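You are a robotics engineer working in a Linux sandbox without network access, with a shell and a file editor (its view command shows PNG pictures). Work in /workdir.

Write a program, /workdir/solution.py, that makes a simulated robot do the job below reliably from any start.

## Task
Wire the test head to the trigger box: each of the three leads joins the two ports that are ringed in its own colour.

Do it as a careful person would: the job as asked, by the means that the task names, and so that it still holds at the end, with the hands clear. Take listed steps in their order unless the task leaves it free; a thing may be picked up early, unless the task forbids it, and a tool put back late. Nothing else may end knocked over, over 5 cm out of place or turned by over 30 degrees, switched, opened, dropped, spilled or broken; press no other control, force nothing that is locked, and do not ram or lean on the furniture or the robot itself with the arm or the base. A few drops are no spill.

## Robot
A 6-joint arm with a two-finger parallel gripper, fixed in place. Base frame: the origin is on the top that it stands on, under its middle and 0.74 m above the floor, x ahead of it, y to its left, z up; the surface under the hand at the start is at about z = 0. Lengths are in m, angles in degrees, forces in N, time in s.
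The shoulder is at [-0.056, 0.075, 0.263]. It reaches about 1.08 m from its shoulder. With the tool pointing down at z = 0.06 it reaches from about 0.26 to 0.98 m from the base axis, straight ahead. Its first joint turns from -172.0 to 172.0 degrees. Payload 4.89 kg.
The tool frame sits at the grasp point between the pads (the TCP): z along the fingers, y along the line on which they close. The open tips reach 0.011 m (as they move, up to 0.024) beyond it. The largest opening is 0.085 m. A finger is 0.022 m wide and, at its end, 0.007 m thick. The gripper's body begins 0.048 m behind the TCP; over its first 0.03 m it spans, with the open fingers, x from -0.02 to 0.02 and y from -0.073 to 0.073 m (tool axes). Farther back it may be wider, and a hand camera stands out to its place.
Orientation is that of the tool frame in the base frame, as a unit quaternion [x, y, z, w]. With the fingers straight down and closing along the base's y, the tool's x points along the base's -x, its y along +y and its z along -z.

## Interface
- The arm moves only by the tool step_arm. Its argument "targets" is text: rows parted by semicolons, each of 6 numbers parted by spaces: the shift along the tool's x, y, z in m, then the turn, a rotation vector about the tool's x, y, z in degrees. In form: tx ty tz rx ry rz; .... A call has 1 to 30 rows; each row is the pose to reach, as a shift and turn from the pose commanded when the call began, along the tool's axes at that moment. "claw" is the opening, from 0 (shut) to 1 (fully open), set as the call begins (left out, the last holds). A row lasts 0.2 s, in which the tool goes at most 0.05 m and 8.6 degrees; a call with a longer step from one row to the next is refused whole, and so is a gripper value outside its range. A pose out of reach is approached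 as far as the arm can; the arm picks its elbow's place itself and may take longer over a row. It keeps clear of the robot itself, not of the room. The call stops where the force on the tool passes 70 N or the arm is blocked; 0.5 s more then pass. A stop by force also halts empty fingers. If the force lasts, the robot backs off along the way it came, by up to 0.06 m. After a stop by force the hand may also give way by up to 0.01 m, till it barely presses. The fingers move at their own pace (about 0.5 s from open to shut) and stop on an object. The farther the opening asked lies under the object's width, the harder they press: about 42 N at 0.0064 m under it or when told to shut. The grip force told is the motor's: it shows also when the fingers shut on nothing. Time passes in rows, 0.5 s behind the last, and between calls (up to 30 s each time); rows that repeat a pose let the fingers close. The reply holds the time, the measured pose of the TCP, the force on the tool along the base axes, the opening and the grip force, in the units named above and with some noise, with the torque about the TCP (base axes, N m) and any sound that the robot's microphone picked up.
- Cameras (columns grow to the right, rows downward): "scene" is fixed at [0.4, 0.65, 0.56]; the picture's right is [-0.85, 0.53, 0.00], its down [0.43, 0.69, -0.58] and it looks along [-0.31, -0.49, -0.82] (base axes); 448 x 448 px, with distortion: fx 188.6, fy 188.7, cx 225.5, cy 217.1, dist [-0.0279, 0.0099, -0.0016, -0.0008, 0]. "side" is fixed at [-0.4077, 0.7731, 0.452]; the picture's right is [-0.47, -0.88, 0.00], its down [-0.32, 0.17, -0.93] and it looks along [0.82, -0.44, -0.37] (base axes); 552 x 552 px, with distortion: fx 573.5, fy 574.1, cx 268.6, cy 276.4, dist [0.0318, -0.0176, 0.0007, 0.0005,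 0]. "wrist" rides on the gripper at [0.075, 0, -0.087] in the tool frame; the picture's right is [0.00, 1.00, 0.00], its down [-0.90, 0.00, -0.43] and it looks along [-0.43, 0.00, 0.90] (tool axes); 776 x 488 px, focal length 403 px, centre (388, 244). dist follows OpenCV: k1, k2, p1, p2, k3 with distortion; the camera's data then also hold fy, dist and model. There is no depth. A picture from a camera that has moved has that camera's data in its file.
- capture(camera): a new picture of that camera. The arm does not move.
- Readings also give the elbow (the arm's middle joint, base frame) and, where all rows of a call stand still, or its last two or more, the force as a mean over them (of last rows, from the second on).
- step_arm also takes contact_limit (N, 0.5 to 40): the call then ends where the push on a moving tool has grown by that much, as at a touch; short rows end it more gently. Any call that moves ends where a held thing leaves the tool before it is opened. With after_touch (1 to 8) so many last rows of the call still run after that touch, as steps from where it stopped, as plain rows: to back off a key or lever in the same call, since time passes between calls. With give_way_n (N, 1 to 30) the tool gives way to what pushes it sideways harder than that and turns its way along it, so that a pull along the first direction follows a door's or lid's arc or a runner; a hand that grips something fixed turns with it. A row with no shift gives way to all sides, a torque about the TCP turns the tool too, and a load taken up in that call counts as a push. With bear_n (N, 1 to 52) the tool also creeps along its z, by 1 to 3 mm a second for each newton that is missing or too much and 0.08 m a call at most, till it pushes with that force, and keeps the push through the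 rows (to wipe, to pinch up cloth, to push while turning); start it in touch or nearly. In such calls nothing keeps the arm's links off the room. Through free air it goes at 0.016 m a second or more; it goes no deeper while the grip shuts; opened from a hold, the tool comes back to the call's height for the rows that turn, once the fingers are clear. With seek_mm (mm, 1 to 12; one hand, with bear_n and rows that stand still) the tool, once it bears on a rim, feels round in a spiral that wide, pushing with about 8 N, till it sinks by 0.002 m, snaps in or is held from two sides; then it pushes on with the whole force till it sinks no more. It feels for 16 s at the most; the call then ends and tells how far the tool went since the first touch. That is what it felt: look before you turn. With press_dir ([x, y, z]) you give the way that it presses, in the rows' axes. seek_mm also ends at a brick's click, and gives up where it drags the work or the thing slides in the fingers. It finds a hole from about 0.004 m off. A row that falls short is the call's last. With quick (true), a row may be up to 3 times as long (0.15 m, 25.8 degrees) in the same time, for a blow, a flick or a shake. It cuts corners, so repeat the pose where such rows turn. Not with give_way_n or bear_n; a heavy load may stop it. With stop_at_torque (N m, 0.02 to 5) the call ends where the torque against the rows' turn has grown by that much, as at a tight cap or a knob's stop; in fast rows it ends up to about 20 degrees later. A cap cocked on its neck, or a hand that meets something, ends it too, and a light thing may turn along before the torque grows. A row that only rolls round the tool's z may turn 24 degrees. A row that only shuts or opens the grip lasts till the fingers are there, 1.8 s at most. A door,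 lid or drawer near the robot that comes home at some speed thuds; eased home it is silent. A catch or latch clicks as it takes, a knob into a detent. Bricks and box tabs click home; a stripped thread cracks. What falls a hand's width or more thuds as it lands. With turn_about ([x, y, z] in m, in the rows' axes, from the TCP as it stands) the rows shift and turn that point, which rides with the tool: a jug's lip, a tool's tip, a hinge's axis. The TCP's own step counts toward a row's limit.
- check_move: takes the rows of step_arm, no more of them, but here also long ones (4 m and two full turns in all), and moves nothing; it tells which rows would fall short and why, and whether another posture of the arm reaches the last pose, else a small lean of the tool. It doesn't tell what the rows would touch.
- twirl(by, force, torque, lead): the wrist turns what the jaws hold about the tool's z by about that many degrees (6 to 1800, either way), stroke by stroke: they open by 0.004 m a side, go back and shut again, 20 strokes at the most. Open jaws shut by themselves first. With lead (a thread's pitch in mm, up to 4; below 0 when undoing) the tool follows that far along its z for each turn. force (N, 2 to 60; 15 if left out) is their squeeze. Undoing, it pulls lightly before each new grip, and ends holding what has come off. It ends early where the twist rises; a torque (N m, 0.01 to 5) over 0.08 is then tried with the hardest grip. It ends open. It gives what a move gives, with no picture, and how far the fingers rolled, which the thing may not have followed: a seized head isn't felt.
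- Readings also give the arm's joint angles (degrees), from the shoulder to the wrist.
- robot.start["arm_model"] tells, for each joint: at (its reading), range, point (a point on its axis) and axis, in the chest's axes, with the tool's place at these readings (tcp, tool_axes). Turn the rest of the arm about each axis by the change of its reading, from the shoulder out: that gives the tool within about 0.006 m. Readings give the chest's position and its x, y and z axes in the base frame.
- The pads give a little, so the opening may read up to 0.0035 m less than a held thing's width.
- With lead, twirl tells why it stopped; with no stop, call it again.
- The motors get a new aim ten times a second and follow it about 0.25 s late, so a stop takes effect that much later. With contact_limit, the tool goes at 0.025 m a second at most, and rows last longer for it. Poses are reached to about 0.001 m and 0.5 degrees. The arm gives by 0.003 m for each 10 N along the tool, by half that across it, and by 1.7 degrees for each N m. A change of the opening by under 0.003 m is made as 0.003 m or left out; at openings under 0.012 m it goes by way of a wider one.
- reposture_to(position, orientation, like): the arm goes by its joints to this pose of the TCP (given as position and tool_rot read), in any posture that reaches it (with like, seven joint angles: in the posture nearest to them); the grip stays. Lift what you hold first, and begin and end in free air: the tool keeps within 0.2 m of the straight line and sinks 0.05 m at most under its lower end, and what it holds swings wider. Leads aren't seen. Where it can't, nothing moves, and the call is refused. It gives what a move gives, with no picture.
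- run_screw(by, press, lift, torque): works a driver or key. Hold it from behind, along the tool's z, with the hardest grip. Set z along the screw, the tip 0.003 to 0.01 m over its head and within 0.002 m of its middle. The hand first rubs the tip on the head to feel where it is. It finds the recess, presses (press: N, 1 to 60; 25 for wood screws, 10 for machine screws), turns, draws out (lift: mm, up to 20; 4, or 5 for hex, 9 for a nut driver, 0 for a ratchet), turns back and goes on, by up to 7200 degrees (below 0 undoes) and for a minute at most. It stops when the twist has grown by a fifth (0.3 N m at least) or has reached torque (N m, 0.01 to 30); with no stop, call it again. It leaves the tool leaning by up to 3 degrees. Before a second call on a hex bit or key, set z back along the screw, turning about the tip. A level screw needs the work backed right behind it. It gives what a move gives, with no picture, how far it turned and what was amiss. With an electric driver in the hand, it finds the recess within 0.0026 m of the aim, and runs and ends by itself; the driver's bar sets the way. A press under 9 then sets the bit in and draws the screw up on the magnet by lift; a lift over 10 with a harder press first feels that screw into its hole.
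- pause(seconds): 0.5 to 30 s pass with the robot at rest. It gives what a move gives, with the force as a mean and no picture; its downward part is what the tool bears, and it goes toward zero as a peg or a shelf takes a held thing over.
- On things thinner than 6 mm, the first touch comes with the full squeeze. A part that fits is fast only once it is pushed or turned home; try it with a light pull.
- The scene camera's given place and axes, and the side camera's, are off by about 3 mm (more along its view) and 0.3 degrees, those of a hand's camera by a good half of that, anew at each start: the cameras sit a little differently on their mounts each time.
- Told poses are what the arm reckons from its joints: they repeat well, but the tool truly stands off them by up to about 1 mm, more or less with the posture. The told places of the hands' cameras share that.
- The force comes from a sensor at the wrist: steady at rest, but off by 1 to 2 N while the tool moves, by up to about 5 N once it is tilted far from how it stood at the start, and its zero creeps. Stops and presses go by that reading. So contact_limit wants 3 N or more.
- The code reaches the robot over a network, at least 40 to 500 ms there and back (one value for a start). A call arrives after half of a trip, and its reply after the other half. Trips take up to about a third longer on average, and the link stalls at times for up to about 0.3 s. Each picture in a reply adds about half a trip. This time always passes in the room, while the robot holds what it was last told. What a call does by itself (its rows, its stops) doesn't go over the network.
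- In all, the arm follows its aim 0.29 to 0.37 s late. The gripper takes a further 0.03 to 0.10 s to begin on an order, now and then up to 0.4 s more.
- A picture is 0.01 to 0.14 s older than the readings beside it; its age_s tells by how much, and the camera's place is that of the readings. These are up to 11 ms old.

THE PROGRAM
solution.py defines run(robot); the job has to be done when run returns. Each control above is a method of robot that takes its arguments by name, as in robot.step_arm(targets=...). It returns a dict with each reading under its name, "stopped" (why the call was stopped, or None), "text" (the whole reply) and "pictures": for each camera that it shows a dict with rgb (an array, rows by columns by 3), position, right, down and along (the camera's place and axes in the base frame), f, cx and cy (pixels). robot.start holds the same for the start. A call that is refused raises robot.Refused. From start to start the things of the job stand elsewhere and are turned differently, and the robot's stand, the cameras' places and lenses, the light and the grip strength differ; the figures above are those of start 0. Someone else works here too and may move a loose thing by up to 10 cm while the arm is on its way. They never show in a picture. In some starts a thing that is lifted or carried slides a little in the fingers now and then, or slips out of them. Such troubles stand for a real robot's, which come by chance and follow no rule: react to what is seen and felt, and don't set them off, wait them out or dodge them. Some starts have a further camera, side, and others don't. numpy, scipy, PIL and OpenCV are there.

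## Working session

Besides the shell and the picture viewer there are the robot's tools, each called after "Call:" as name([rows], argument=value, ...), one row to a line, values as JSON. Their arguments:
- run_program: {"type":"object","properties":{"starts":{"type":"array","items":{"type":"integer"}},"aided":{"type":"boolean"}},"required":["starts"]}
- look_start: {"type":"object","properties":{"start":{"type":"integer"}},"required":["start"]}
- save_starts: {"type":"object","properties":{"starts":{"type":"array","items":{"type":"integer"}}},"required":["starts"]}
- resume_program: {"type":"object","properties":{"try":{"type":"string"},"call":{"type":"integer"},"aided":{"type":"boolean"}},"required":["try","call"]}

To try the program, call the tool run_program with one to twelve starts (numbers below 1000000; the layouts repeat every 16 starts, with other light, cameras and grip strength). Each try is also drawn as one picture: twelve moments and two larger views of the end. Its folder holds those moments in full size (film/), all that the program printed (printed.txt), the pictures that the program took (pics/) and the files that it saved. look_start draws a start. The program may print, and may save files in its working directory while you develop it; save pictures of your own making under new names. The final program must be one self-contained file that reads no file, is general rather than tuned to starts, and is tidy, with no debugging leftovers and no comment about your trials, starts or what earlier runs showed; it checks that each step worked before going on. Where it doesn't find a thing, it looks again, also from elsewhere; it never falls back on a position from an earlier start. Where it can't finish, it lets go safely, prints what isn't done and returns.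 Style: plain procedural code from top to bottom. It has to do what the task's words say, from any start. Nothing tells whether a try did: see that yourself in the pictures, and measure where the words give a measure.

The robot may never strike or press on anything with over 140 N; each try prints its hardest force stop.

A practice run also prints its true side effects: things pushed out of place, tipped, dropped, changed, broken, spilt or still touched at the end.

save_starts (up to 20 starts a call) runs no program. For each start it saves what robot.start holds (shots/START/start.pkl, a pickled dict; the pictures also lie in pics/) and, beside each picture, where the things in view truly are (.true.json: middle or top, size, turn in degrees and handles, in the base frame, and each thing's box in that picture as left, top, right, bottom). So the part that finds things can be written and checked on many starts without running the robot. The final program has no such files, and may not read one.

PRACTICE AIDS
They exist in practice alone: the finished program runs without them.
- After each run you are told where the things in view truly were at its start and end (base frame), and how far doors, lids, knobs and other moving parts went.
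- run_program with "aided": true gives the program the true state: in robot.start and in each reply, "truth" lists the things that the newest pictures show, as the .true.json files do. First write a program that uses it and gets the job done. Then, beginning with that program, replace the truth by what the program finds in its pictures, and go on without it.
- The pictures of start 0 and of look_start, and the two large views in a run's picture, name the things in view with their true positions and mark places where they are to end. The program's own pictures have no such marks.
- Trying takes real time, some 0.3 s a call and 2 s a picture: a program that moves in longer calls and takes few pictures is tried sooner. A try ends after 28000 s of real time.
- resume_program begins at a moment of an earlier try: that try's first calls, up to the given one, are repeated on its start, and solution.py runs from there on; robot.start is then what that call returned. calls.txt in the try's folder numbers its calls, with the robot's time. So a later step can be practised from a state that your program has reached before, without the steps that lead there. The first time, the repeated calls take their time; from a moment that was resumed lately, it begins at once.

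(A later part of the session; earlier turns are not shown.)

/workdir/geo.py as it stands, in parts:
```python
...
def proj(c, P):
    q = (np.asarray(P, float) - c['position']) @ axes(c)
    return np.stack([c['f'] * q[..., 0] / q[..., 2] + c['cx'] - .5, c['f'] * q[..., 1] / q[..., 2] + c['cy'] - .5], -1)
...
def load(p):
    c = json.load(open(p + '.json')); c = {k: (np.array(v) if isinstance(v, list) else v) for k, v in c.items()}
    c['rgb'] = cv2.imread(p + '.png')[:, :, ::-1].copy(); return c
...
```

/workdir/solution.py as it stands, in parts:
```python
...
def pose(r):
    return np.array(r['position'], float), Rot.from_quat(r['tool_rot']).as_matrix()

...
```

View /workdir/v/a.png

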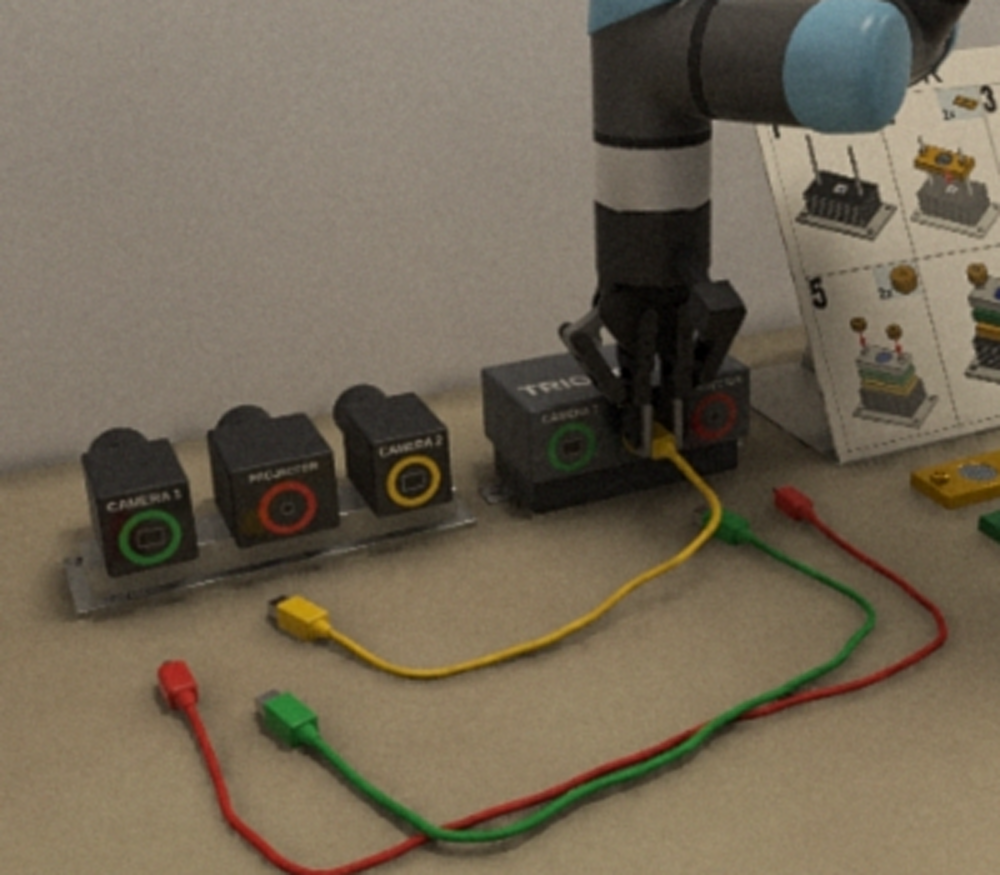

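```bash
cd /workdir; cat > t_col.py <<'EOF'
from geo import *
np.set_printoptions(precision=2,suppress=True,linewidth=200)
for s in range(0,32):
    d=pickle.load(open(f'shots/{s}/start.pkl','rb')); c=d['pictures']['wrist']
    T=json.load(open(f'shots/{s}/pics/000_wrist.true.json'))['things']
    im=cv2.GaussianBlur(c['rgb'].astype(np.float32),(0,0),1)
    out={}; tab=[]
    for t in T:
        if 'plug' in t['name']:
            u,v=np.round(proj(c,np.array(t['centre'])+[0,0,.006])).astype(int)
            if 5<u<770 and 5<v<280:
                out[t['name'][0]]=im[v,u]; tab.append(np.median(im[max(v-40,0):v+40,max(u-40,0):u+40].reshape(-1,3),0))
    if not tab: continue
    tab=np.mean(tab,0)
    f=lambda p: np.array([np.log((p[0]+4)/(p[1]+4)),np.log((p[2]+4)/(p[1]+4))])
    print(s,tab.astype(int),f(tab),*[f'{k} {v.astype(int)} {f(v)}' for k,v in sorted(out.items())])
EOF
python3 t_col.py
```

```text
0 [139 117  94] [ 0.16 -0.22] g [ 58 132  63] [-0.78 -0.71] r [192  59  51] [ 1.13 -0.13] y [208 157  39] [ 0.27 -1.32]
1 [158 148 112] [ 0.07 -0.27] g [ 72 164  80] [-0.78 -0.69] r [196  65  56] [ 1.06 -0.15]
6 [103  92  71] [ 0.11 -0.24] g [ 35 102  44] [-0.98 -0.78] r [140  40  34] [ 1.19 -0.14] y [157 121  23] [ 0.25 -1.54]
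7 [106  89  69] [ 0.17 -0.24] g [ 42 101  45] [-0.83 -0.75] r [145  45  36] [ 1.11 -0.19] y [170 127  28] [ 0.28 -1.41]
8 [112 110  96] [ 0.01 -0.13] g [ 64 130  80] [-0.68 -0.46] y [179 154  56] [ 0.15 -0.97]
9 [90 80 68] [ 0.12 -0.15] g [ 45 108  57] [-0.81 -0.6 ] r [124  40  38] [ 1.06 -0.03] y [152 119  29] [ 0.24 -1.32]
10 [111 107  92] [ 0.04 -0.14] g [ 47 124  66] [-0.92 -0.6 ] r [156  53  50] [ 1.03 -0.04] y [183 154  39] [ 0.17 -1.29]
11 [101  88  73] [ 0.14 -0.17] g [37 85 44] [-0.77 -0.61] r [116  34  30] [ 1.15 -0.11] y [144 109  25] [ 0.27 -1.35]
12 [139 129 110] [ 0.07 -0.15] g [ 53 140  70] [-0.92 -0.67] r [164  51  48] [ 1.11 -0.07]
13 [133 121 102] [ 0.1  -0.16] g [ 54 132  68] [-0.85 -0.64] r [180  60  56] [ 1.06 -0.07] y [196 157  35] [ 0.21 -1.42]
14 [138 126 102] [ 0.09 -0.2 ] g [ 47 133  60] [-0.98 -0.75] y [194 155  25] [ 0.22 -1.68]
15 [110 104  89] [ 0.06 -0.15] g [ 55 126  72] [-0.79 -0.53] r [136  48  46] [ 0.98 -0.04] y [147 123  37] [ 0.17 -1.12]
16 [76 72 61] [ 0.05 -0.15] g [25 71 36] [-0.94 -0.63] y [131 109  22] [ 0.18 -1.46]
17 [115 107  90] [ 0.07 -0.17] g [ 58 126  70] [-0.72 -0.56] r [148  49  46] [ 1.04 -0.08] y [169 137  32] [ 0.2  -1.34]
19 [118 101  81] [ 0.15 -0.21] r [147  46  43] [ 1.09 -0.07]
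20 [153 137 110] [ 0.11 -0.21] y [219 174  38] [ 0.22 -1.43]
21 [141 119 100] [ 0.17 -0.16] r [171  54  49] [ 1.09 -0.09]
22 [94 87 70] [ 0.08 -0.2 ] g [31 96 42] [-1.04 -0.77] r [126  34  30] [ 1.21 -0.12] y [146 118  19] [ 0.21 -1.64]
24 [108  98  81] [ 0.1  -0.17] g [ 46 119  59] [-0.89 -0.67] r [144  44  40] [ 1.12 -0.09]
26 [119 108  85] [ 0.09 -0.23] g [ 42 106  49] [-0.86 -0.73] r [146  49  42] [ 1.05 -0.14] y [164 132  31] [ 0.21 -1.34]
27 [92 86 71] [ 0.06 -0.18] g [ 47 114  59] [-0.84 -0.62] r [140  47  43] [ 1.03 -0.08] y [153 127  34] [ 0.18 -1.22]
28 [139 127 101] [ 0.09 -0.22] g [ 83 171  93] [-0.69 -0.58] r [172  57  51] [ 1.05 -0.11] y [171 136  32] [ 0.22 -1.36]
30 [133 115  93] [ 0.14 -0.2 ] g [ 55 128  62] [-0.8  -0.69] r [156  43  38] [ 1.22 -0.1 ]
31 [115 107  88] [ 0.07 -0.19] g [ 56 136  73] [-0.84 -0.6 ] r [161  55  52] [ 1.03 -0.05] y [176 144  36] [ 0.19 -1.31]
```

```bash
cd /workdir; cat > t_zoom.py <<'EOF'
from geo import *
def maps(c):
    rgb=cv2.GaussianBlur(c['rgb'].astype(np.float32),(0,0),0.7)+6
    u=np.log(rgb[...,0]/rgb[...,1])-0.1; v=np.log(rgb[...,2]/rgb[...,1])+0.18
    return dict(red=u/0.95,green=-u/0.9,yellow=(-v+0.5*np.minimum(u,0))/1.05)
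rows=[[],[]]
for n,k in ((6,'yellow'),(9,'yellow'),(35,'red'),(39,'red')):
    c=load(f'runs/004_start0/pics/{n:03d}_wrist')
    a=(255*(c['rgb']/255.)**0.7).astype(np.uint8)[230:420,345:440]; m=np.clip(maps(c)[k],0,1)[230:420,345:440]
    rows[0].append(cv2.resize(a[:,:,::-1],None,fx=4,fy=4,interpolation=cv2.INTER_CUBIC))
    rows[1].append(cv2.applyColorMap(cv2.resize((m*255).astype(np.uint8),None,fx=4,fy=4),cv2.COLORMAP_TURBO))
cv2.imwrite('v/a.png',np.vstack([np.hstack(r) for r in rows]))
EOF
python3 t_zoom.py
```

```text
(no output)
```

View /workdir/v/a.png

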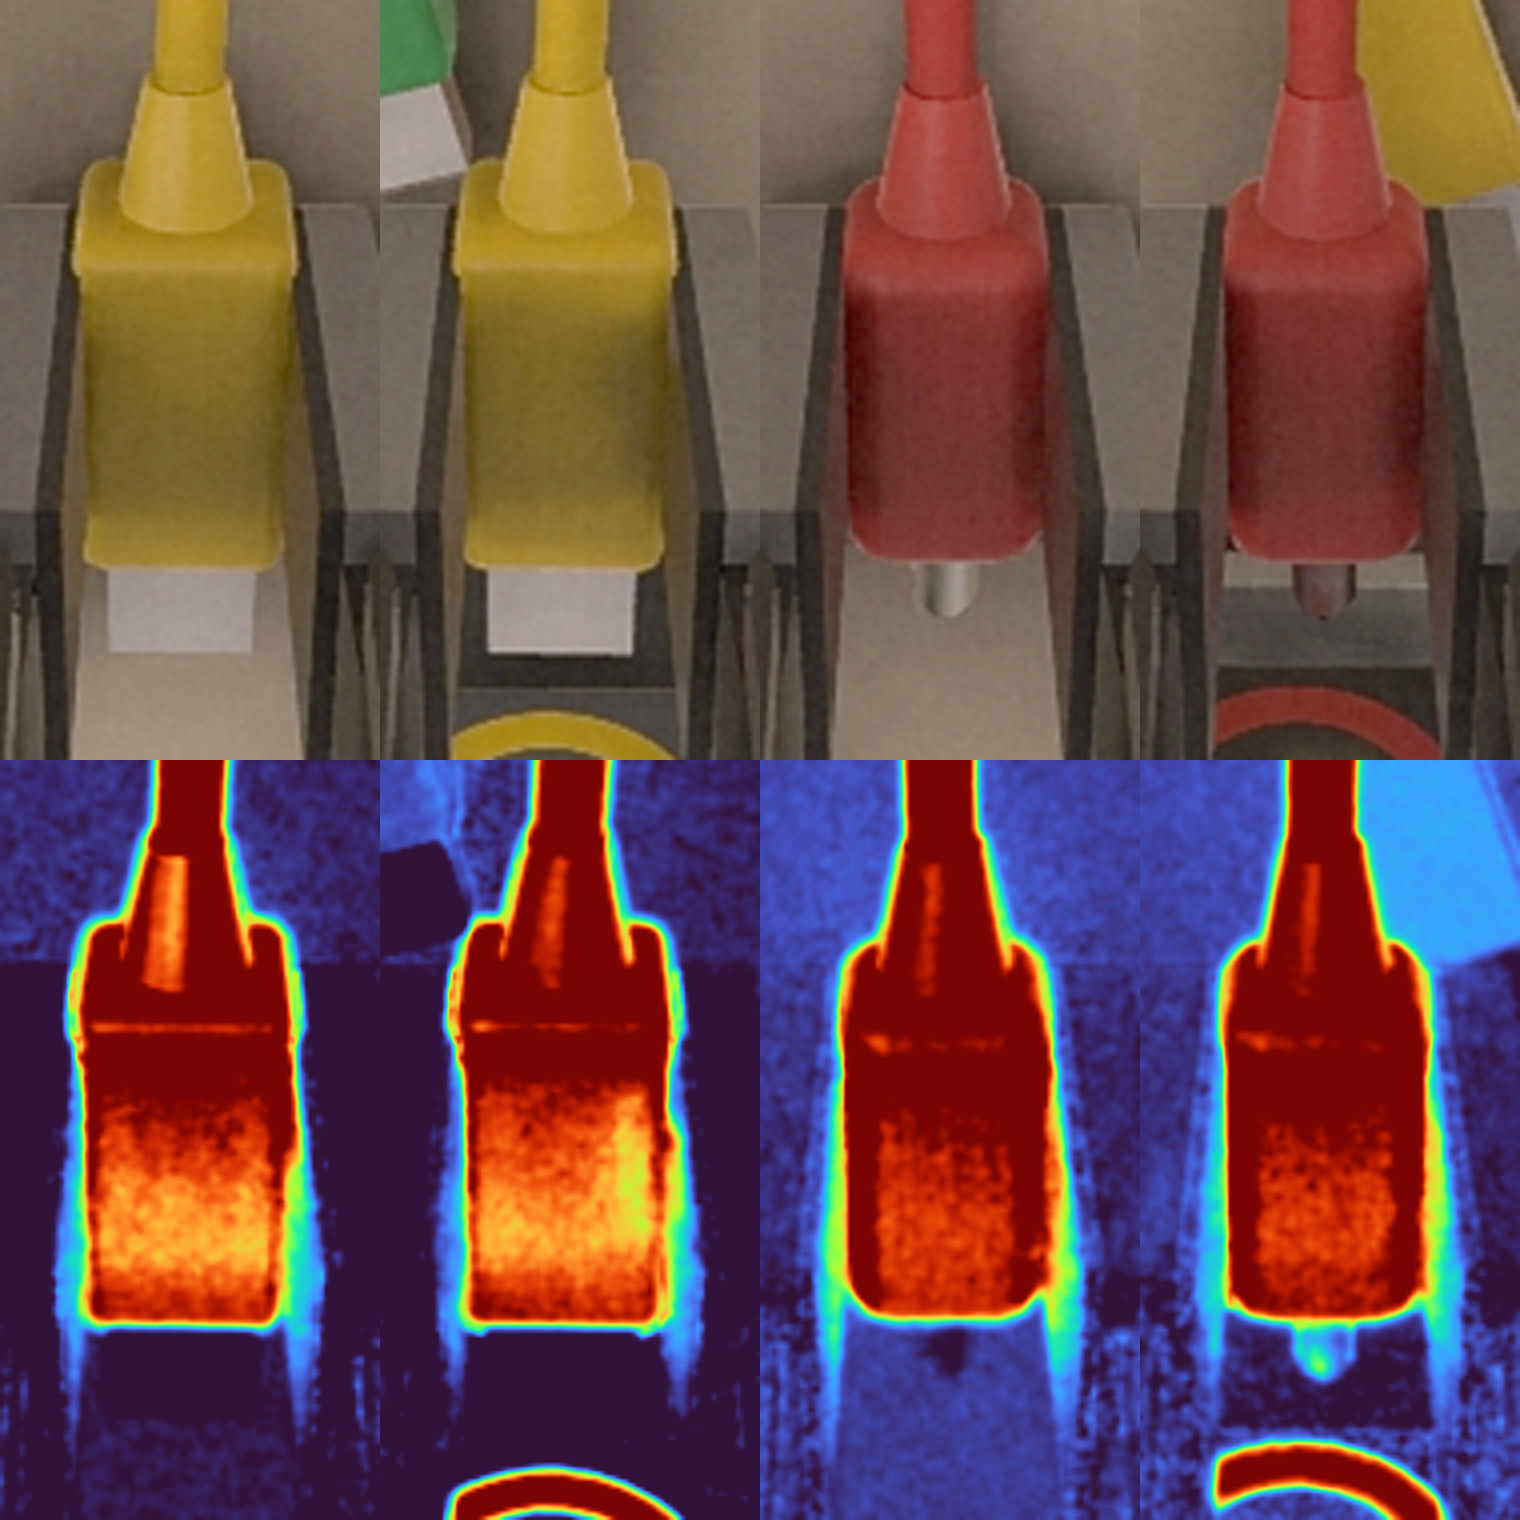

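```bash
mkdir -p /workdir/src; cd /workdir; cat > src/a_head.py <<'EOF'
"""Wire the test head to the trigger box.

The hand camera finds the six ringed ports and the six plugs. Each plug is taken by
its sides, measured in the fingers, pressed into its port and checked there.
Lengths are in m, angles in degrees, forces in N.
"""
import itertools
from types import SimpleNamespace

import cv2
import numpy as np
from scipy.optimize import least_squares
from scipy.spatial.transform import Rotation

COLOURS = ('red', 'green', 'yellow')
UP = np.array([0.0, 0.0, 1.0])

# A plug: a rounded body with a metal nose ahead and a cone behind, where the cord leaves.
BODY_LENGTH, BODY_WIDTH, BODY_HEIGHT = 0.030, 0.016, 0.015
BODY_ROUNDING = {'red': 0.004, 'green': 0.002, 'yellow': 0.002}
NOSE_LENGTH = 0.012
CONE_LENGTH, CONE_RADII = 0.011, (0.005, 0.003)
CORD_RADIUS = 0.0025

# A port: the middle line of its ring, and the ring's width.
RING_RADIUS, RING_WIDTH = 0.01485, 0.0045


# ---------------------------------------------------------------- geometry

def direction(yaw):
    return np.array([np.cos(np.radians(yaw)), np.sin(np.radians(yaw)), 0.0])


def yaw_of(vector):
    return np.degrees(np.arctan2(vector[1], vector[0]))


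def wrap(angle):
    return (angle + 180.0) % 360.0 - 180.0


def level_axes(yaw, pitch=0.0):
    """Axes with x along the yaw, raised by the pitch, y to the left and z upward."""
    return Rotation.from_euler('ZY', [yaw, -pitch], degrees=True).as_matrix()


def hand_axes(yaw, lean=0.0):
    """Tool axes: fingers down, camera looking along the yaw, wrist leaning back by lean."""
    return level_axes(yaw, lean) @ np.diag([-1.0, 1.0, -1.0])


EOF
cat > src/b_see.py <<'EOF'
# ---------------------------------------------------------------- pictures

def make_view(picture):
    """A hand-camera picture with, for each colour, a map: 0 on the bench, 1 on that colour."""
    rgb = cv2.GaussianBlur(picture['rgb'].astype(np.float32), (0, 0), 0.7)
    warm = np.log((rgb[..., 0] + 6) / (rgb[..., 1] + 6)) - 0.1
    unblue = np.log((rgb[..., 1] + 6) / (rgb[..., 2] + 6)) - 0.18
    maps = {'red': warm / 0.95, 'green': -warm / 0.9,
            'yellow': (unblue + 0.5 * np.minimum(warm, 0)) / 1.05}
    axes = np.array([picture['right'], picture['down'], picture['along']], float).T
    return SimpleNamespace(
        rgb=rgb, maps=maps, eye=np.array(picture['position'], float),
        axes=Rotation.from_matrix(axes).as_matrix(), f=picture['f'],
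        centre=np.array([picture['cx'], picture['cy']]) - 0.5)


def project(view, points):
    local = (points - view.eye) @ view.axes
    return view.f * local[..., :2] / np.maximum(local[..., 2:], 1e-3) + view.centre


def rays(view, pixels):
    flat = (np.asarray(pixels, float) - view.centre) / view.f
    return np.concatenate([flat, np.ones_like(flat[..., :1])], -1) @ view.axes.T


def on_plane(view, pixels, point, normal):
    ray = rays(view, pixels)
    return view.eye + ray * ((point - view.eye) @ normal / (ray @ normal))[..., None]


def pixels_per_metre(view, point):
    return view.f / ((point - view.eye) @ view.axes[:, 2])


def sample(view, image, points):
    """The image's values at a two-dimensional array of points in the room."""
    pixels = project(view, points).astype(np.float32)
    return cv2.remap(image, pixels[..., 0], pixels[..., 1], cv2.INTER_LINEAR)


def cover(view, colour):
    """For each pixel, how far it is of this colour (0 to 1)."""
    return np.clip((view.maps[colour] - 0.3) / 0.5, 0, 1)


def other_cover(view, colour):
    return np.maximum(*[cover(view, other) for other in COLOURS if other != colour])


# ---------------------------------------------------------------- seeing ports

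def spot_rings(view):
    """Coloured rings on a dark ground, as (colour, middle). Their size gives their distance."""
    grey = view.rgb.mean(axis=2)
    rings = []
    for colour in COLOURS:
        strength = cv2.GaussianBlur(view.maps[colour], (0, 0), 0.6)
        for level in (0.2, 0.35, 0.5):
            contours, links = cv2.findContours((strength > level).astype(np.uint8),
                                               cv2.RETR_CCOMP, cv2.CHAIN_APPROX_NONE)
            for hole, link in zip(contours, links[0] if contours else []):
                if link[3] < 0 or len(hole) < 20:
                    continue
                rim = contours[link[3]]
                middle, size, _ = cv2.fitEllipse(rim)
                hole_middle, hole_size, _ = cv2.fitEllipse(hole)
                roundness = cv2.contourArea(rim) / (np.pi / 4 * size[0] * size[1] + 1e-6)
                if not (0.55 < max(hole_size) / max(size) < 0.9 and abs(roundness - 1) < 0.06
                        and np.linalg.norm(np.subtract(middle, hole_middle)) < 0.08 * max(size)):
                    continue
                inside = cv2.drawContours(np.zeros(grey.shape, np.uint8), [hole], 0, 1, -1)
                if np.median(grey[inside > 0]) > 0.75 * np.percentile(grey, 75):
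                    continue
                ray = unit(rays(view, middle))
                edges = [unit(rays(view, outline[:, 0])) for outline in (rim, hole)]
                spread = np.mean([np.percentile(np.arccos(edge @ ray), 90) for edge in edges])
                point = view.eye + ray * RING_RADIUS / np.tan(spread)
                known = any(c == colour and unit(p - view.eye) @ ray > np.cos(spread)
                            for c, p in rings)
                if 0.0 < point[2] < 0.13 and not known:
                    rings.append((colour, point))
    return rings


def measure_ring(view, colour, middle, facing):
    """The exact middle of a ring on an upright face, or None if too little of it shows."""
    red, green, blue = np.moveaxis(view.rgb, 2, 0)
    tint = {'red': red - green, 'green': green - red, 'yellow': green - blue}[colour]
    normal = direction(facing)
    turns = np.linspace(0, 2 * np.pi, 60, endpoint=False)[:, None]
    spokes = np.cos(turns) * direction(facing + 90) + np.sin(turns) * UP
    radii = RING_RADIUS + np.linspace(-1.4, 1.4, 57) * RING_WIDTH
    for _ in range(4):
        profiles = sample(view, tint, middle + spokes[:, None] * radii[:, None])
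        profiles = profiles - np.percentile(profiles, 20, axis=1, keepdims=True)
        peaks = np.percentile(profiles, 85, axis=1, keepdims=True)
        band = np.clip((profiles / np.maximum(peaks, 1) - 0.3) / 0.4, 0, 1)
        widths = band.sum(axis=1) * (radii[1] - radii[0])
        good = (peaks[:, 0] > 0.4 * np.median(peaks)) & (abs(widths / RING_WIDTH - 1) < 0.3)
        if good.sum() < 30:
            return None
        band_radii = band[good] @ radii / band[good].sum(axis=1)
        pixels = project(view, middle + spokes[good] * band_radii[:, None])

        def misfit(point):
            offsets = on_plane(view, pixels, point, normal) - point
            return (np.linalg.norm(offsets, axis=1) - RING_RADIUS) * 1000

        fit = least_squares(misfit, middle, loss='soft_l1', f_scale=0.1, x_scale=0.001)
        middle = fit.x
    return middle if np.median(abs(fit.fun)) < 0.3 else None


# ---------------------------------------------------------------- seeing plugs

def plug_parts(colour):
    """Corner points of body, cone and a piece of cord, in the plug's axes (x toward the nose)."""
    rounding = BODY_ROUNDING[colour]
    outward = unit(np.array(list(itertools.product((-1, -0.4, -0.01, 0.01, 0.4, 1), repeat=3))))
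    half = np.array([BODY_LENGTH, BODY_WIDTH, BODY_HEIGHT]) / 2
    body = np.sign(outward) * (half - rounding) + rounding * outward
    turns = np.linspace(0, 2 * np.pi, 16, endpoint=False)

    def circle(x, radius):
        return np.c_[np.full(len(turns), x), radius * np.cos(turns), radius * np.sin(turns)]

    back, end = -half[0], -half[0] - CONE_LENGTH
    return (body, np.r_[circle(back, CONE_RADII[0]), circle(end, CONE_RADII[1])],
            np.r_[circle(end, CORD_RADIUS), circle(end - 0.012, CORD_RADIUS)])


PLUG_PARTS = {colour: plug_parts(colour) for colour in COLOURS}


def make_plug(colour, middle, yaw, pitch=0.0):
    return SimpleNamespace(colour=colour, middle=np.array(middle, float), yaw=yaw, pitch=pitch)


def plug_outlines(view, plug):
    axes = level_axes(plug.yaw, plug.pitch)
    outlines = []
    for part in PLUG_PARTS[plug.colour]:
        pixels = project(view, plug.middle + part @ axes.T)
        outlines.append(pixels[cv2.convexHull(pixels.astype(np.float32), returnPoints=False)[:, 0]])
    return outlines


def distance_outside(outlines, pixels):
    """How far each pixel lies outside the union of convex outlines (negative inside)."""
    distances = []
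    for outline in outlines:
        sides = np.roll(outline, -1, axis=0) - outline
        normals = unit(np.c_[sides[:, 1], -sides[:, 0]])
        distances.append((pixels @ normals.T - (normals * outline).sum(axis=1)).max(axis=1))
    return np.min(distances, axis=0)


def pixels_around(view, plug, margin):
    """Pixels near the plug that no other lead hides: places, cover and distance outside it."""
    outlines = plug_outlines(view, plug)
    corners = np.vstack(outlines[:2])
    size = view.rgb.shape[1::-1]
    low = np.clip(corners.min(axis=0) - margin, 0, size).astype(int)
    high = np.clip(corners.max(axis=0) + margin + 1, 0, size).astype(int)
    rows, columns = np.mgrid[low[1]:high[1], low[0]:high[0]].reshape(2, -1)
    hidden = cv2.dilate(other_cover(view, plug.colour), np.ones((3, 3))) > 0.3
    pixels = np.c_[columns, rows]
    pixels = pixels[~hidden[rows, columns] & (distance_outside(outlines[:2], pixels) < margin)]
    return pixels, cover(view, plug.colour)[pixels[:, 1], pixels[:, 0]], distance_outside(outlines, pixels)


def fit_plug(views, plug, doubts):
    """Fit the plug's outline to the views.

    doubts: how far off it may be along itself, sideways, in height, in yaw and in pitch.
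    """
    axes = level_axes(plug.yaw)
    doubts = np.r_[doubts, 0.4]

    def moved(steps):
        change = steps * doubts
        return make_plug(plug.colour, plug.middle + axes @ change[:3],
                         plug.yaw + change[3], plug.pitch + change[4])

    steps = np.zeros(6)
    for softness in (2.5, 1.0, 0.7):
        bands = []
        for view in views:
            pixels, seen, outside = pixels_around(view, moved(steps), 4 * softness + 1)
            near = abs(outside) < 4 * softness + 1
            bands.append((view, pixels[near], seen[near]))

        def misfit(trial):
            errors = [trial]
            for view, pixels, seen in bands:
                outside = distance_outside(plug_outlines(view, moved(trial)), pixels)
                edge = np.tanh((trial[5] * doubts[5] - outside) / (2 * softness))
                errors.append(0.5 + 0.5 * edge - seen)
            return np.concatenate(errors)

        def slopes(trial):
            return np.array([misfit(trial + step) - misfit(trial - step)
                             for step in 0.01 * np.eye(6)]).T / 0.02

        steps = least_squares(misfit, steps, slopes, method='lm', max_nfev=8, xtol=1e-3).x
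    return moved(steps)


def plug_match(view, plug):
    """How well the view shows a plug there: near 1 if it does, under 0.6 if not."""
    scale = pixels_per_metre(view, plug.middle)
    if scale <= 0:
        return 0.0
    _, seen, outside = pixels_around(view, plug, 0.005 * scale + 1)
    inner, outer = outside < -0.5, outside > 0.001 * scale + 0.5
    if inner.sum() < 0.35 * BODY_LENGTH * BODY_WIDTH * scale ** 2 or not outer.any():
        return 0.0
    return seen[inner].mean() - 2 * seen[outer].mean()


def turn_plug_to_fit(view, colour, middle):
    """The best of all yaws, and of all shifts by up to 15 mm, for a plug near that place."""
    scale = pixels_per_metre(view, middle)
    reach, slack = int(0.05 * scale), int(0.015 * scale)
    centre = project(view, middle)
    evidence = 2 * cover(view, colour) - 1 + 0.9 * other_cover(view, colour)
    side = 2 * (reach + slack) + 1
    patch = cv2.getRectSubPix(evidence, (side, side), tuple(centre))
    trials = []
    for yaw in range(0, 360, 15):
        shape = np.zeros((2 * reach + 1, 2 * reach + 1), np.uint8)
        for outline in plug_outlines(view, make_plug(colour, middle, yaw)):
            cv2.fillConvexPoly(shape, np.round(outline - centre + reach).astype(np.int32), 1)
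        scores = cv2.matchTemplate(patch, shape.astype(np.float32), cv2.TM_CCORR)
        _, score, _, place = cv2.minMaxLoc(scores)
        trials.append((score, yaw, place))
    _, yaw, place = max(trials)
    return make_plug(colour, on_plane(view, centre + place - slack, middle, UP), yaw)


def spot_plugs(view, around, reach, colours=COLOURS):
    """The plugs that lie on the bench within reach of a place, the clearest first."""
    cell = 0.002
    line = np.arange(-reach, reach, cell)
    grid = np.stack(np.meshgrid(around[0] + line, around[1] + line, [BODY_HEIGHT / 2]), -1)[:, :, 0]
    disc = cv2.getStructuringElement(cv2.MORPH_ELLIPSE, (9, 9)).astype(np.float32)
    plugs = []
    for colour in colours:
        ground = sample(view, cover(view, colour), grid)
        density = cv2.filter2D(ground, -1, disc / disc.sum())
        slabs = cv2.morphologyEx(cv2.blur(ground, (21, 21)), cv2.MORPH_DILATE, np.ones((15, 15))) > 0.8
        density[slabs] = 0
        for _ in range(10):
            _, peak, _, (column, row) = cv2.minMaxLoc(density)
            if peak < 0.5:
                break
            cv2.circle(density, (column, row), 12, 0, -1)
            plug = turn_plug_to_fit(view, colour, grid[row, column])
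            plug = fit_plug([view], plug, (0.005, 0.005, 0.0005, 10, 0.5))
            plug.match = plug_match(view, plug)
            if plug.match > 0.6:
                plugs.append(plug)
    return distinct(plugs)


def distinct(plugs):
    """The plugs, clearest first, without second sightings of the same one."""
    kept = []
    for plug in sorted(plugs, key=lambda p: -p.match):
        if not any(p.colour == plug.colour and np.linalg.norm(p.middle - plug.middle) < 0.025
                   for p in kept):
            kept.append(plug)
    return kept


EOF
python3 - <<'EOF'
s=open('/workdir/src/a_head.py').read()
s=s.replace('''def direction(yaw):''','''def unit(vectors):
    return vectors / np.maximum(np.linalg.norm(vectors, axis=-1, keepdims=True), 1e-12)


def direction(yaw):''')
open('/workdir/src/a_head.py','w').write(s)
EOF
cat src/a_head.py src/b_see.py > lib.py
cat > t_start.py <<'EOF'
import pickle, json, time, sys
from lib import *
np.set_printoptions(precision=3,suppress=True,linewidth=200)
for s in range(32):
    d=pickle.load(open(f'shots/{s}/start.pkl','rb')); v=make_view(d['pictures']['wrist'])
    T=[t for t in json.load(open(f'shots/{s}/pics/000_wrist.true.json'))['things'] if 'plug' in t['name']]
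    t0=time.time(); P=spot_plugs(v,v.eye,0.7); t1=time.time(); R=spot_rings(v)
    out=[]
    for p in P:
        c=[t for t in T if t['name'].startswith(p.colour) and np.linalg.norm(t['centre']-p.middle)<0.02]
        if c: out.append(f"{p.colour[0]}:{np.linalg.norm(c[0]['centre']-p.middle)*1000:.0f}mm,{wrap(p.yaw-c[0]['yaw']-90):.0f},{p.match:.2f}")
        else: out.append(f'FALSE {p.colour} {p.middle} {p.match:.2f}')
    print(s,f'{t1-t0:.1f}s',len(T),' '.join(out),'| rings',' '.join(f'{c[0]}{p[2]:.3f}' for c,p in R))
EOF
python3 t_start.py
```

```text
0 10.2s 6 r:3mm,1,0.99 y:3mm,0,0.98 r:1mm,-1,0.98 y:3mm,-0,0.97 g:2mm,0,0.96 g:1mm,-2,0.90 FALSE yellow [0.303 0.035 0.008] 0.88 | rings r0.020 g0.036 y0.035 y0.041
1 9.2s 6 r:2mm,0,0.99 r:3mm,2,0.99 y:4mm,1,0.98 y:4mm,3,0.98 g:4mm,-1,0.97 g:2mm,1,0.96 | rings 
2 9.5s 6 r:2mm,-0,0.98 y:1mm,-1,0.96 y:1mm,1,0.96 g:1mm,0,0.93 | rings r0.041 r0.044 g0.035 g0.045 y0.038 y0.046
3 8.9s 6 y:3mm,0,0.98 r:3mm,-1,0.97 g:2mm,-2,0.94 y:3mm,-2,0.94 FALSE yellow [0.305 0.097 0.007] 0.63 | rings r0.043 r0.037 g0.038 y0.052 y0.035
4 2.0s 6  | rings 
5 0.5s 6 y:6mm,8,0.95 | rings 
6 7.6s 6 r:3mm,0,0.98 r:2mm,3,0.97 y:4mm,0,0.96 y:4mm,1,0.94 g:4mm,1,0.94 g:4mm,3,0.90 | rings r0.029 g0.029 y0.037
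7 10.8s 6 r:4mm,1,0.99 y:5mm,0,0.98 r:4mm,-1,0.98 y:5mm,0,0.97 g:4mm,1,0.95 g:4mm,-1,0.92 FALSE yellow [ 0.354 -0.004  0.007] 0.70 | rings r0.024 g0.028 g0.038 y0.031 y0.032
8 2.3s 6 g:2mm,2,0.94 g:2mm,-0,0.93 y:1mm,1,0.88 r:1mm,3,0.87 y:3mm,0,0.79 | rings 
9 10.0s 6 r:5mm,-0,0.99 r:2mm,1,0.99 g:2mm,0,0.97 g:5mm,-1,0.97 y:3mm,1,0.95 y:3mm,-1,0.94 | rings r0.032 r0.023 g0.030 g0.030 y0.026 y0.031
10 9.2s 6 g:4mm,1,0.97 g:5mm,-2,0.95 r:4mm,2,0.95 r:4mm,-1,0.93 y:4mm,1,0.93 y:4mm,-1,0.92 | rings r0.025 g0.028 g0.013 y0.027 y0.025
11 11.2s 6 r:3mm,-1,0.98 r:5mm,2,0.98 y:4mm,2,0.96 g:4mm,2,0.95 y:4mm,1,0.93 g:3mm,0,0.93 | rings r0.041 g0.027 g0.034 y0.038
12 10.9s 6 r:2mm,1,0.97 y:2mm,1,0.91 g:6mm,1,0.90 y:2mm,4,0.87 g:4mm,3,0.87 | rings 
13 12.9s 6 r:3mm,-0,0.97 g:1mm,0,0.96 g:2mm,1,0.96 y:1mm,1,0.94 | rings 
14 5.0s 6 y:2mm,0,0.96 g:2mm,0,0.95 y:3mm,1,0.94 g:4mm,-1,0.91 FALSE green [ 0.331 -0.267  0.007] 0.73 | rings 
15 9.6s 6 g:2mm,-0,0.98 g:2mm,1,0.98 r:1mm,2,0.97 r:1mm,-1,0.95 y:2mm,0,0.93 y:2mm,-1,0.90 FALSE yellow [ 0.353 -0.022  0.008] 0.80 | rings r0.014 r0.030 g0.001 g0.031 y0.018 y0.025
16 10.9s 6 g:4mm,-3,0.98 g:2mm,1,0.98 r:1mm,1,0.96 r:5mm,-1,0.96 y:3mm,-1,0.96 y:1mm,1,0.96 | rings r0.047 g0.046 y0.046 y0.048
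17 8.3s 6 r:3mm,2,0.95 r:2mm,0,0.95 g:4mm,-1,0.94 g:3mm,0,0.93 y:4mm,2,0.91 y:3mm,1,0.90 | rings 
18 9.6s 6 g:3mm,1,0.94 g:2mm,-2,0.94 y:4mm,1,0.91 r:4mm,-2,0.90 y:2mm,-1,0.89 FALSE yellow [0.359 0.235 0.008] 0.64 | rings r0.047 r0.039 g0.042 g0.049 y0.048 y0.056
19 10.8s 6 r:4mm,-1,0.97 r:3mm,0,0.97 y:3mm,-0,0.96 y:4mm,-1,0.96 g:3mm,1,0.95 | rings r0.041 g0.040 y0.042
20 6.3s 6 y:8mm,1,0.97 | rings 
21 6.2s 6 r:2mm,0,0.98 | rings 
22 10.8s 6 r:2mm,0,0.98 r:3mm,3,0.97 y:3mm,0,0.96 g:3mm,1,0.96 | rings r0.042 g0.038 y0.039 y0.032
23 0.2s 6  | rings 
24 11.9s 6 r:3mm,1,0.97 y:5mm,1,0.95 g:4mm,1,0.94 r:3mm,4,0.94 y:4mm,3,0.92 g:4mm,2,0.92 | rings 
25 0.2s 6  | rings 
26 10.6s 6 r:2mm,2,0.98 y:1mm,1,0.98 r:1mm,-0,0.97 y:2mm,-1,0.97 g:1mm,1,0.97 g:2mm,-1,0.96 FALSE yellow [0.353 0.033 0.007] 0.61 | rings r0.032 g0.030 g0.035 y0.029 y0.034
27 14.4s 6 g:2mm,1,0.98 r:1mm,1,0.98 g:2mm,-1,0.97 y:3mm,1,0.97 y:3mm,0,0.96 r:3mm,-1,0.96 FALSE yellow [0.305 0.133 0.008] 0.80 | rings r0.032 r0.026 g0.027 g0.035 y0.028 y0.031
28 8.0s 6 r:4mm,4,0.99 r:3mm,1,0.98 y:3mm,2,0.98 y:3mm,1,0.96 g:5mm,-0,0.95 g:5mm,2,0.95 | rings r0.009
29 11.2s 6 r:1mm,1,0.99 g:2mm,-0,0.97 y:4mm,-1,0.96 y:6mm,139,0.61 | rings r0.048 g0.059 g0.043 y0.052 y0.040
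30 14.7s 6 r:4mm,1,0.99 y:6mm,1,0.96 r:4mm,2,0.96 y:5mm,1,0.94 g:6mm,-1,0.90 g:6mm,1,0.90 | rings 
31 13.3s 6 r:4mm,-2,0.99 g:4mm,0,0.99 g:5mm,1,0.97 r:3mm,-0,0.96 y:5mm,0,0.96 y:5mm,0,0.94 FALSE yellow [ 0.349 -0.024  0.008] 0.84 | rings r0.019 r0.009 g0.017 y0.021 y0.007
```

```bash
cd /workdir; python3 - <<'EOF'
s=open('src/b_see.py').read()
s=s.replace('''    axes = np.array([picture['right'], picture['down'], picture['along']], float).T
    return SimpleNamespace(
        rgb=rgb, maps=maps, eye''','''    cover = {colour: np.clip((maps[colour] - 0.3) / 0.5, 0, 1) for colour in COLOURS}
    others = {colour: np.maximum(*[cover[c] for c in COLOURS if c != colour]) for colour in COLOURS}
    axes = np.array([picture['right'], picture['down'], picture['along']], float).T
    return SimpleNamespace(
        rgb=rgb, maps=maps, cover=cover, others=others, eye''')
s=s.replace('''    """A hand-camera picture with, for each colour, a map: 0 on the bench, 1 on that colour."""''','''    """A hand-camera picture with its camera, and for each colour three images.

    maps: the colour's strength, about 0 on the bench and 1 on a lead; cover: how far a pixel
    is covered by that colour; others: how far it is covered by one of the other two.
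    """''')
a=s.index('def cover(view'); b=s.index('# ---------------------------------------------------------------- seeing ports')
s=s[:a]+'''def patch_of(middle, axes, lengthwise, crosswise):
    """Points 1 mm apart on a rectangle; its sides are given as ranges along the axes."""
    along, across = np.meshgrid(np.arange(*lengthwise, 0.001), np.arange(*crosswise, 0.001))
    return middle + along[..., None] * axes[:, 0] + across[..., None] * axes[:, 1]


'''+s[b:]
s=s.replace("other_cover(view, plug.colour)","view.others[plug.colour]").replace("other_cover(view, colour)","view.others[colour]")
s=s.replace("cover(view, plug.colour)","view.cover[plug.colour]").replace("cover(view, colour)","view.cover[colour]")
s=s.replace("np.percentile(np.arccos(edge @ ray), 90)","np.percentile(np.arccos(edge @ ray), 97)")
s=s.replace('''def spot_plugs(''','''def has_cord(view, plug):
    """Whether a cord of its colour leads away from the plug, as far as the view shows."""
    fan = np.array([direction(plug.yaw + 180 + turn) for turn in np.arange(-35, 35.1, 0.5)])
    arcs = plug.middle + np.arange(0.032, 0.08, 0.004)[:, None, None] * fan
    shown = sample(view, np.ones_like(view.maps[plug.colour]), arcs).min(axis=1) > 0.5
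    own = sample(view, view.maps[plug.colour], arcs).max(axis=1) > 0.35
    crossed = sample(view, view.others[plug.colour], arcs).max(axis=1) > 0.3
    return (own | crossed | ~shown).all() and (own | ~shown).mean() > 0.4


def spot_plugs(''')
s=s.replace('''            plug = fit_plug([view], plug, (0.005''','''            if plug_match(view, plug) < 0.3 or not has_cord(view, plug):
                continue
            plug = fit_plug([view], plug, (0.005''')
s=s.replace("for _ in range(10):\n            _, peak","for _ in range(16):\n            _, peak")
open('src/b_see.py','w').write(s)
s=open('src/a_head.py').read()
s=s.replace('''RING_RADIUS, RING_WIDTH = 0.01485, 0.0045
''','''RING_RADIUS, RING_WIDTH = 0.01485, 0.0045
CASE_ABOVE_PORT = 0.038         # how far the housings rise above their ports, with a margin

# The hand.
FULL_OPENING = 0.085
WORK_OPENING = 0.029            # straddles a plug and keeps clear of its neighbours
TIP_REACH = 0.0245              # of the nearly shut fingers, beyond the TCP
PAD_HALF_WIDTH = 0.011
GRIP_SETBACK = 0.003            # the pads' middle lies this far behind the body's middle
TRAVEL_HEIGHT = 0.13            # of the TCP: the fingertips pass over housings and leads

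TOUCH_FORCE = 6
PRESS_FORCE = 28
SEATED_GAP = 0.0017             # at most this much shows between a seated plug and the face
''')
open('src/a_head.py','w').write(s)
EOF
cat > src/c_arm.py <<'EOF'
# ---------------------------------------------------------------- moving the arm

def take_reading(arm, reply):
    arm.reply = reply
    arm.position = np.array(reply['position'], float)
    arm.axes = Rotation.from_quat(reply['tool_rot']).as_matrix()


def start_arm(robot):
    """The arm's state: its last reading, the pose last commanded, the camera's place on it."""
    arm = SimpleNamespace(robot=robot)
    take_reading(arm, robot.start)
    arm.aim, arm.aim_axes = arm.position, arm.axes
    arm.camera = (np.array(robot.start['pictures']['wrist']['position']) - arm.position) @ arm.axes
    return arm


def send(arm, rows, **options):
    """Run the rows, and keep track of the commanded pose. True if the arm got there."""
    targets = '; '.join(' '.join(f'{value:.5f}' for value in row) for row in rows)
    take_reading(arm, arm.robot.step_arm(targets=targets, **options))
    arm.aim = arm.aim + arm.aim_axes @ rows[-1][:3]
    arm.aim_axes = arm.aim_axes @ Rotation.from_rotvec(rows[-1][3:], degrees=True).as_matrix()
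    shortfall = np.linalg.norm(arm.aim - arm.position)
    if arm.reply['stopped'] or shortfall > 0.003:
        arm.aim, arm.aim_axes = arm.position, arm.axes
    return not arm.reply['stopped'] and shortfall < 0.005


def move(arm, position, axes=None, speed=0.2, **options):
    """Go straight to a pose and come to rest there. False if something stopped the arm."""
    axes = arm.aim_axes if axes is None else axes
    while True:
        shift = (position - arm.aim) @ arm.aim_axes
        turn = Rotation.from_matrix(arm.aim_axes.T @ axes).as_rotvec(degrees=True)
        count = int(max(np.linalg.norm(shift) / (0.2 * speed), np.linalg.norm(turn) / 7)) + 1
        rows = [np.r_[shift, turn] * (i + 1) / count for i in range(min(count, 29))]
        if not send(arm, rows + rows[-1:], **options):
            return False
        if count <= 29:
            return True


def feel_way_to(arm, position, axes=None):
    """Go slowly, and stop at a touch."""
    return move(arm, position, axes, speed=0.025, contact_limit=TOUCH_FORCE)


def set_opening(arm, opening):
    send(arm, [np.zeros(6)] * 2, claw=opening / FULL_OPENING)
    return arm.reply['opening']


def rise(arm, height=TRAVEL_HEIGHT):
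    """Draw the hand back along its fingers, up to that height."""
    if arm.aim[2] > height - 0.005:
        return True
    back = -arm.aim_axes[:, 2]
    return move(arm, arm.aim + back * (height - arm.aim[2]) / back[2], speed=0.1)


def travel(arm, position, axes, **options):
    """Go to a pose by way of a height at which nothing on the bench is in the way."""
    rise(arm)
    if position[2] >= TRAVEL_HEIGHT:
        return move(arm, position, axes, **options)
    above = position + UP * (TRAVEL_HEIGHT - position[2])
    return move(arm, above, axes, **options) and move(arm, position, speed=0.1)


def look(arm):
    return make_view(arm.robot.capture(camera='wrist')['pictures']['wrist'])


def look_at(arm, target, yaw, height, slant, lean=0.0, opening=FULL_OPENING):
    """Look at a place from that high above it, the line of sight slanting along the yaw."""
    axes = hand_axes(yaw, lean)
    eye = target + height * (UP - np.tan(np.radians(slant)) * direction(yaw))
    travel(arm, eye - axes @ arm.camera, axes, claw=opening / FULL_OPENING)
    return look(arm)


EOF
cat > src/d_ports.py <<'EOF'
# ---------------------------------------------------------------- finding the ports

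def find_leads(arm):
    """Some plugs, to tell roughly where the work lies and which way it faces."""
    view = make_view(arm.robot.start['pictures']['wrist'])
    plugs = spot_plugs(view, view.eye, 0.7)
    bearing = yaw_of(arm.position)
    for turn in (0, -35, 35, -70, 70, -105, 105, -140, 140):
        if len(plugs) >= 3:
            break
        if abs(bearing + turn) < 100:
            rise(arm, 0.36)
            place = 0.6 * direction(bearing + turn)
            view = look_at(arm, place, bearing + turn, height=0.47, slant=28, lean=10)
            plugs = distinct(plugs + spot_plugs(view, place, 0.6))
    return plugs


def row_facing(points, rough):
    """The yaw that looks square at a row of points, on the side of the rough yaw."""
    flat = np.array(points)[:, :2]
    across = np.linalg.svd(flat - flat.mean(axis=0))[2][1]
    return yaw_of(across * np.sign(across @ direction(rough)[:2]))


def pair_rings(rings, facing):
    """Ports from two rings of each colour: the left one is on one unit, the right on the other."""
    left = direction(facing + 90)
    ports = []
    for colour in COLOURS:
        pair = sorted((p for c, p in rings if c == colour), key=lambda p: -p @ left)
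        if len(pair) != 2:
            return None
        ports += [SimpleNamespace(colour=colour, middle=middle, facing=facing, side=side, filled=False)
                  for side, middle in enumerate(pair)]
    return sorted(ports, key=lambda port: -port.middle @ left)


def sight_ports(arm, plugs):
    """The six ports to within about a centimetre, seen from over the leads; or None."""
    rings = []
    for shift, turn in ((0, 0), (0, 0), (0.12, 0), (-0.12, 0), (0, 35), (0, -35), (0.22, 0), (-0.22, 0)):
        facing = yaw_of(sum(direction(plug.yaw) for plug in plugs))
        place = np.mean([plug.middle for plug in plugs], axis=0) + 0.09 * direction(facing)
        if len(rings) >= 3:
            facing = row_facing([p for _, p in rings], facing)
            place += direction(facing) * ((rings[0][1] - place) @ direction(facing))
        place = place + shift * direction(facing + 90) + 0.04 * UP
        rise(arm, 0.31)
        view = look_at(arm, place, facing + turn, height=0.30, slant=43, lean=25)
        seen = spot_rings(view)
        rings = seen + [(colour, point) for colour, point in rings if not any(
            c == colour and np.linalg.norm(p - point) < 0.07 for c, p in seen)]
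        for candidates in (seen, rings):
            if len(candidates) == 6:
                ports = pair_rings(candidates, row_facing([p for _, p in candidates], facing))
                if ports:
                    return ports
        plugs = distinct(plugs + spot_plugs(view, place, 0.45))
    return None


def view_port(arm, port, shift=0.0):
    """Look at a port from close by, with the hand turned as it is when it plugs in."""
    place = port.middle + level_axes(port.facing) @ [-0.045, shift, 0.045]
    if arm.aim[2] < place[2] + 0.005 and np.linalg.norm(place - arm.aim) < 0.2:
        move(arm, place, hand_axes(port.facing), claw=0.7)
    else:
        travel(arm, place, hand_axes(port.facing), claw=0.7)
    return look(arm)


def measure_ports(arm, ports):
    """Make the ports' places and facings exact. False if one of them can't be measured."""
    for port in ports:
        for shift in (0.0, 0.01, -0.01):
            port.view = view_port(arm, port, shift)
            guesses = [p for c, p in spot_rings(port.view)
                       if c == port.colour and np.linalg.norm(p - port.middle) < 0.035]
            middle = measure_ring(port.view, port.colour, (guesses + [port.middle])[0], port.facing)
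            if middle is not None:
                port.middle = middle
                break
        else:
            return False
    for side in (0, 1):
        row = [port for port in ports if port.side == side]
        for _ in range(2):
            facing = row_facing([port.middle for port in row], row[0].facing)
            for port in row:
                middle = measure_ring(port.view, port.colour, port.middle, facing)
                port.middle, port.facing = port.middle if middle is None else middle, facing
    return True


def find_ports(arm):
    plugs = find_leads(arm)
    for _ in range(2 if plugs else 0):
        ports = sight_ports(arm, plugs)
        if ports and measure_ports(arm, ports):
            return ports
    return None


EOF
cat src/a_head.py src/b_see.py > lib.py; python3 t_start.py | cut -c1-170 | grep -E "FALSE|^(0|1|2|29) "
cat > src/dev_ports.py <<'EOF'
def run(robot):
    import pickle
    np.set_printoptions(precision=4, suppress=True)
    arm = start_arm(robot)
    plugs = find_leads(arm)
    print(len(plugs), 'plugs', arm.reply['t'])
    ports = sight_ports(arm, plugs)
    rough = [p.middle.copy() for p in ports]
    print('sighted', arm.reply['t'], ports[0].facing)
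    print(measure_ports(arm, ports))
    for p, r in zip(ports, rough): print(p.colour, p.side, p.middle, round(p.facing, 2), (r - p.middle) * 1000)
    rise(arm)
EOF
cat src/a_head.py src/b_see.py src/c_arm.py src/d_ports.py src/dev_ports.py > solution.py
```

```text
0 6.8s 6 r:3mm,1,0.99 y:3mm,0,0.98 r:1mm,-1,0.98 y:3mm,-0,0.97 g:2mm,0,0.96 g:1mm,-2,0.90 FALSE yellow [0.303 0.035 0.008] 0.88 | rings r0.043 g0.049 y0.040 y0.053
1 6.5s 6 r:2mm,0,0.99 r:3mm,2,0.99 y:4mm,1,0.98 y:4mm,3,0.98 g:4mm,-1,0.97 g:2mm,1,0.96 | rings 
2 6.2s 6 r:2mm,-0,0.98 y:1mm,-1,0.96 y:1mm,1,0.96 g:1mm,0,0.93 | rings r0.051 r0.059 g0.043 g0.057 y0.051 y0.052
7 9.0s 6 r:4mm,1,0.99 y:5mm,0,0.98 r:4mm,-1,0.98 y:5mm,0,0.97 g:4mm,1,0.95 g:4mm,-1,0.92 FALSE yellow [ 0.354 -0.004  0.007] 0.70 | rings r0.039 g0.041 g0.041 y0.038 y0.0
15 5.8s 6 g:2mm,-0,0.98 g:2mm,1,0.98 r:1mm,2,0.97 r:1mm,-1,0.95 y:2mm,0,0.93 y:2mm,-1,0.90 FALSE yellow [ 0.353 -0.022  0.008] 0.80 | rings r0.032 r0.038 g0.032 g0.040 y0
27 6.9s 6 g:2mm,1,0.98 r:1mm,1,0.98 g:2mm,-1,0.97 y:3mm,1,0.97 y:3mm,0,0.96 r:3mm,-1,0.96 FALSE yellow [0.305 0.133 0.008] 0.80 | rings r0.044 r0.055 g0.044 g0.047 y0.044
29 5.1s 6 r:1mm,1,0.99 g:2mm,-0,0.97 y:4mm,-1,0.96 | rings r0.051 g0.065 g0.048 y0.058 y0.047
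31 8.4s 6 g:4mm,0,0.99 g:5mm,1,0.97 r:3mm,-0,0.96 y:5mm,0,0.96 y:5mm,0,0.94 FALSE yellow [ 0.349 -0.024  0.008] 0.84 | rings r0.038 r0.032 g0.026 g0.038 y0.033 y0.027
```

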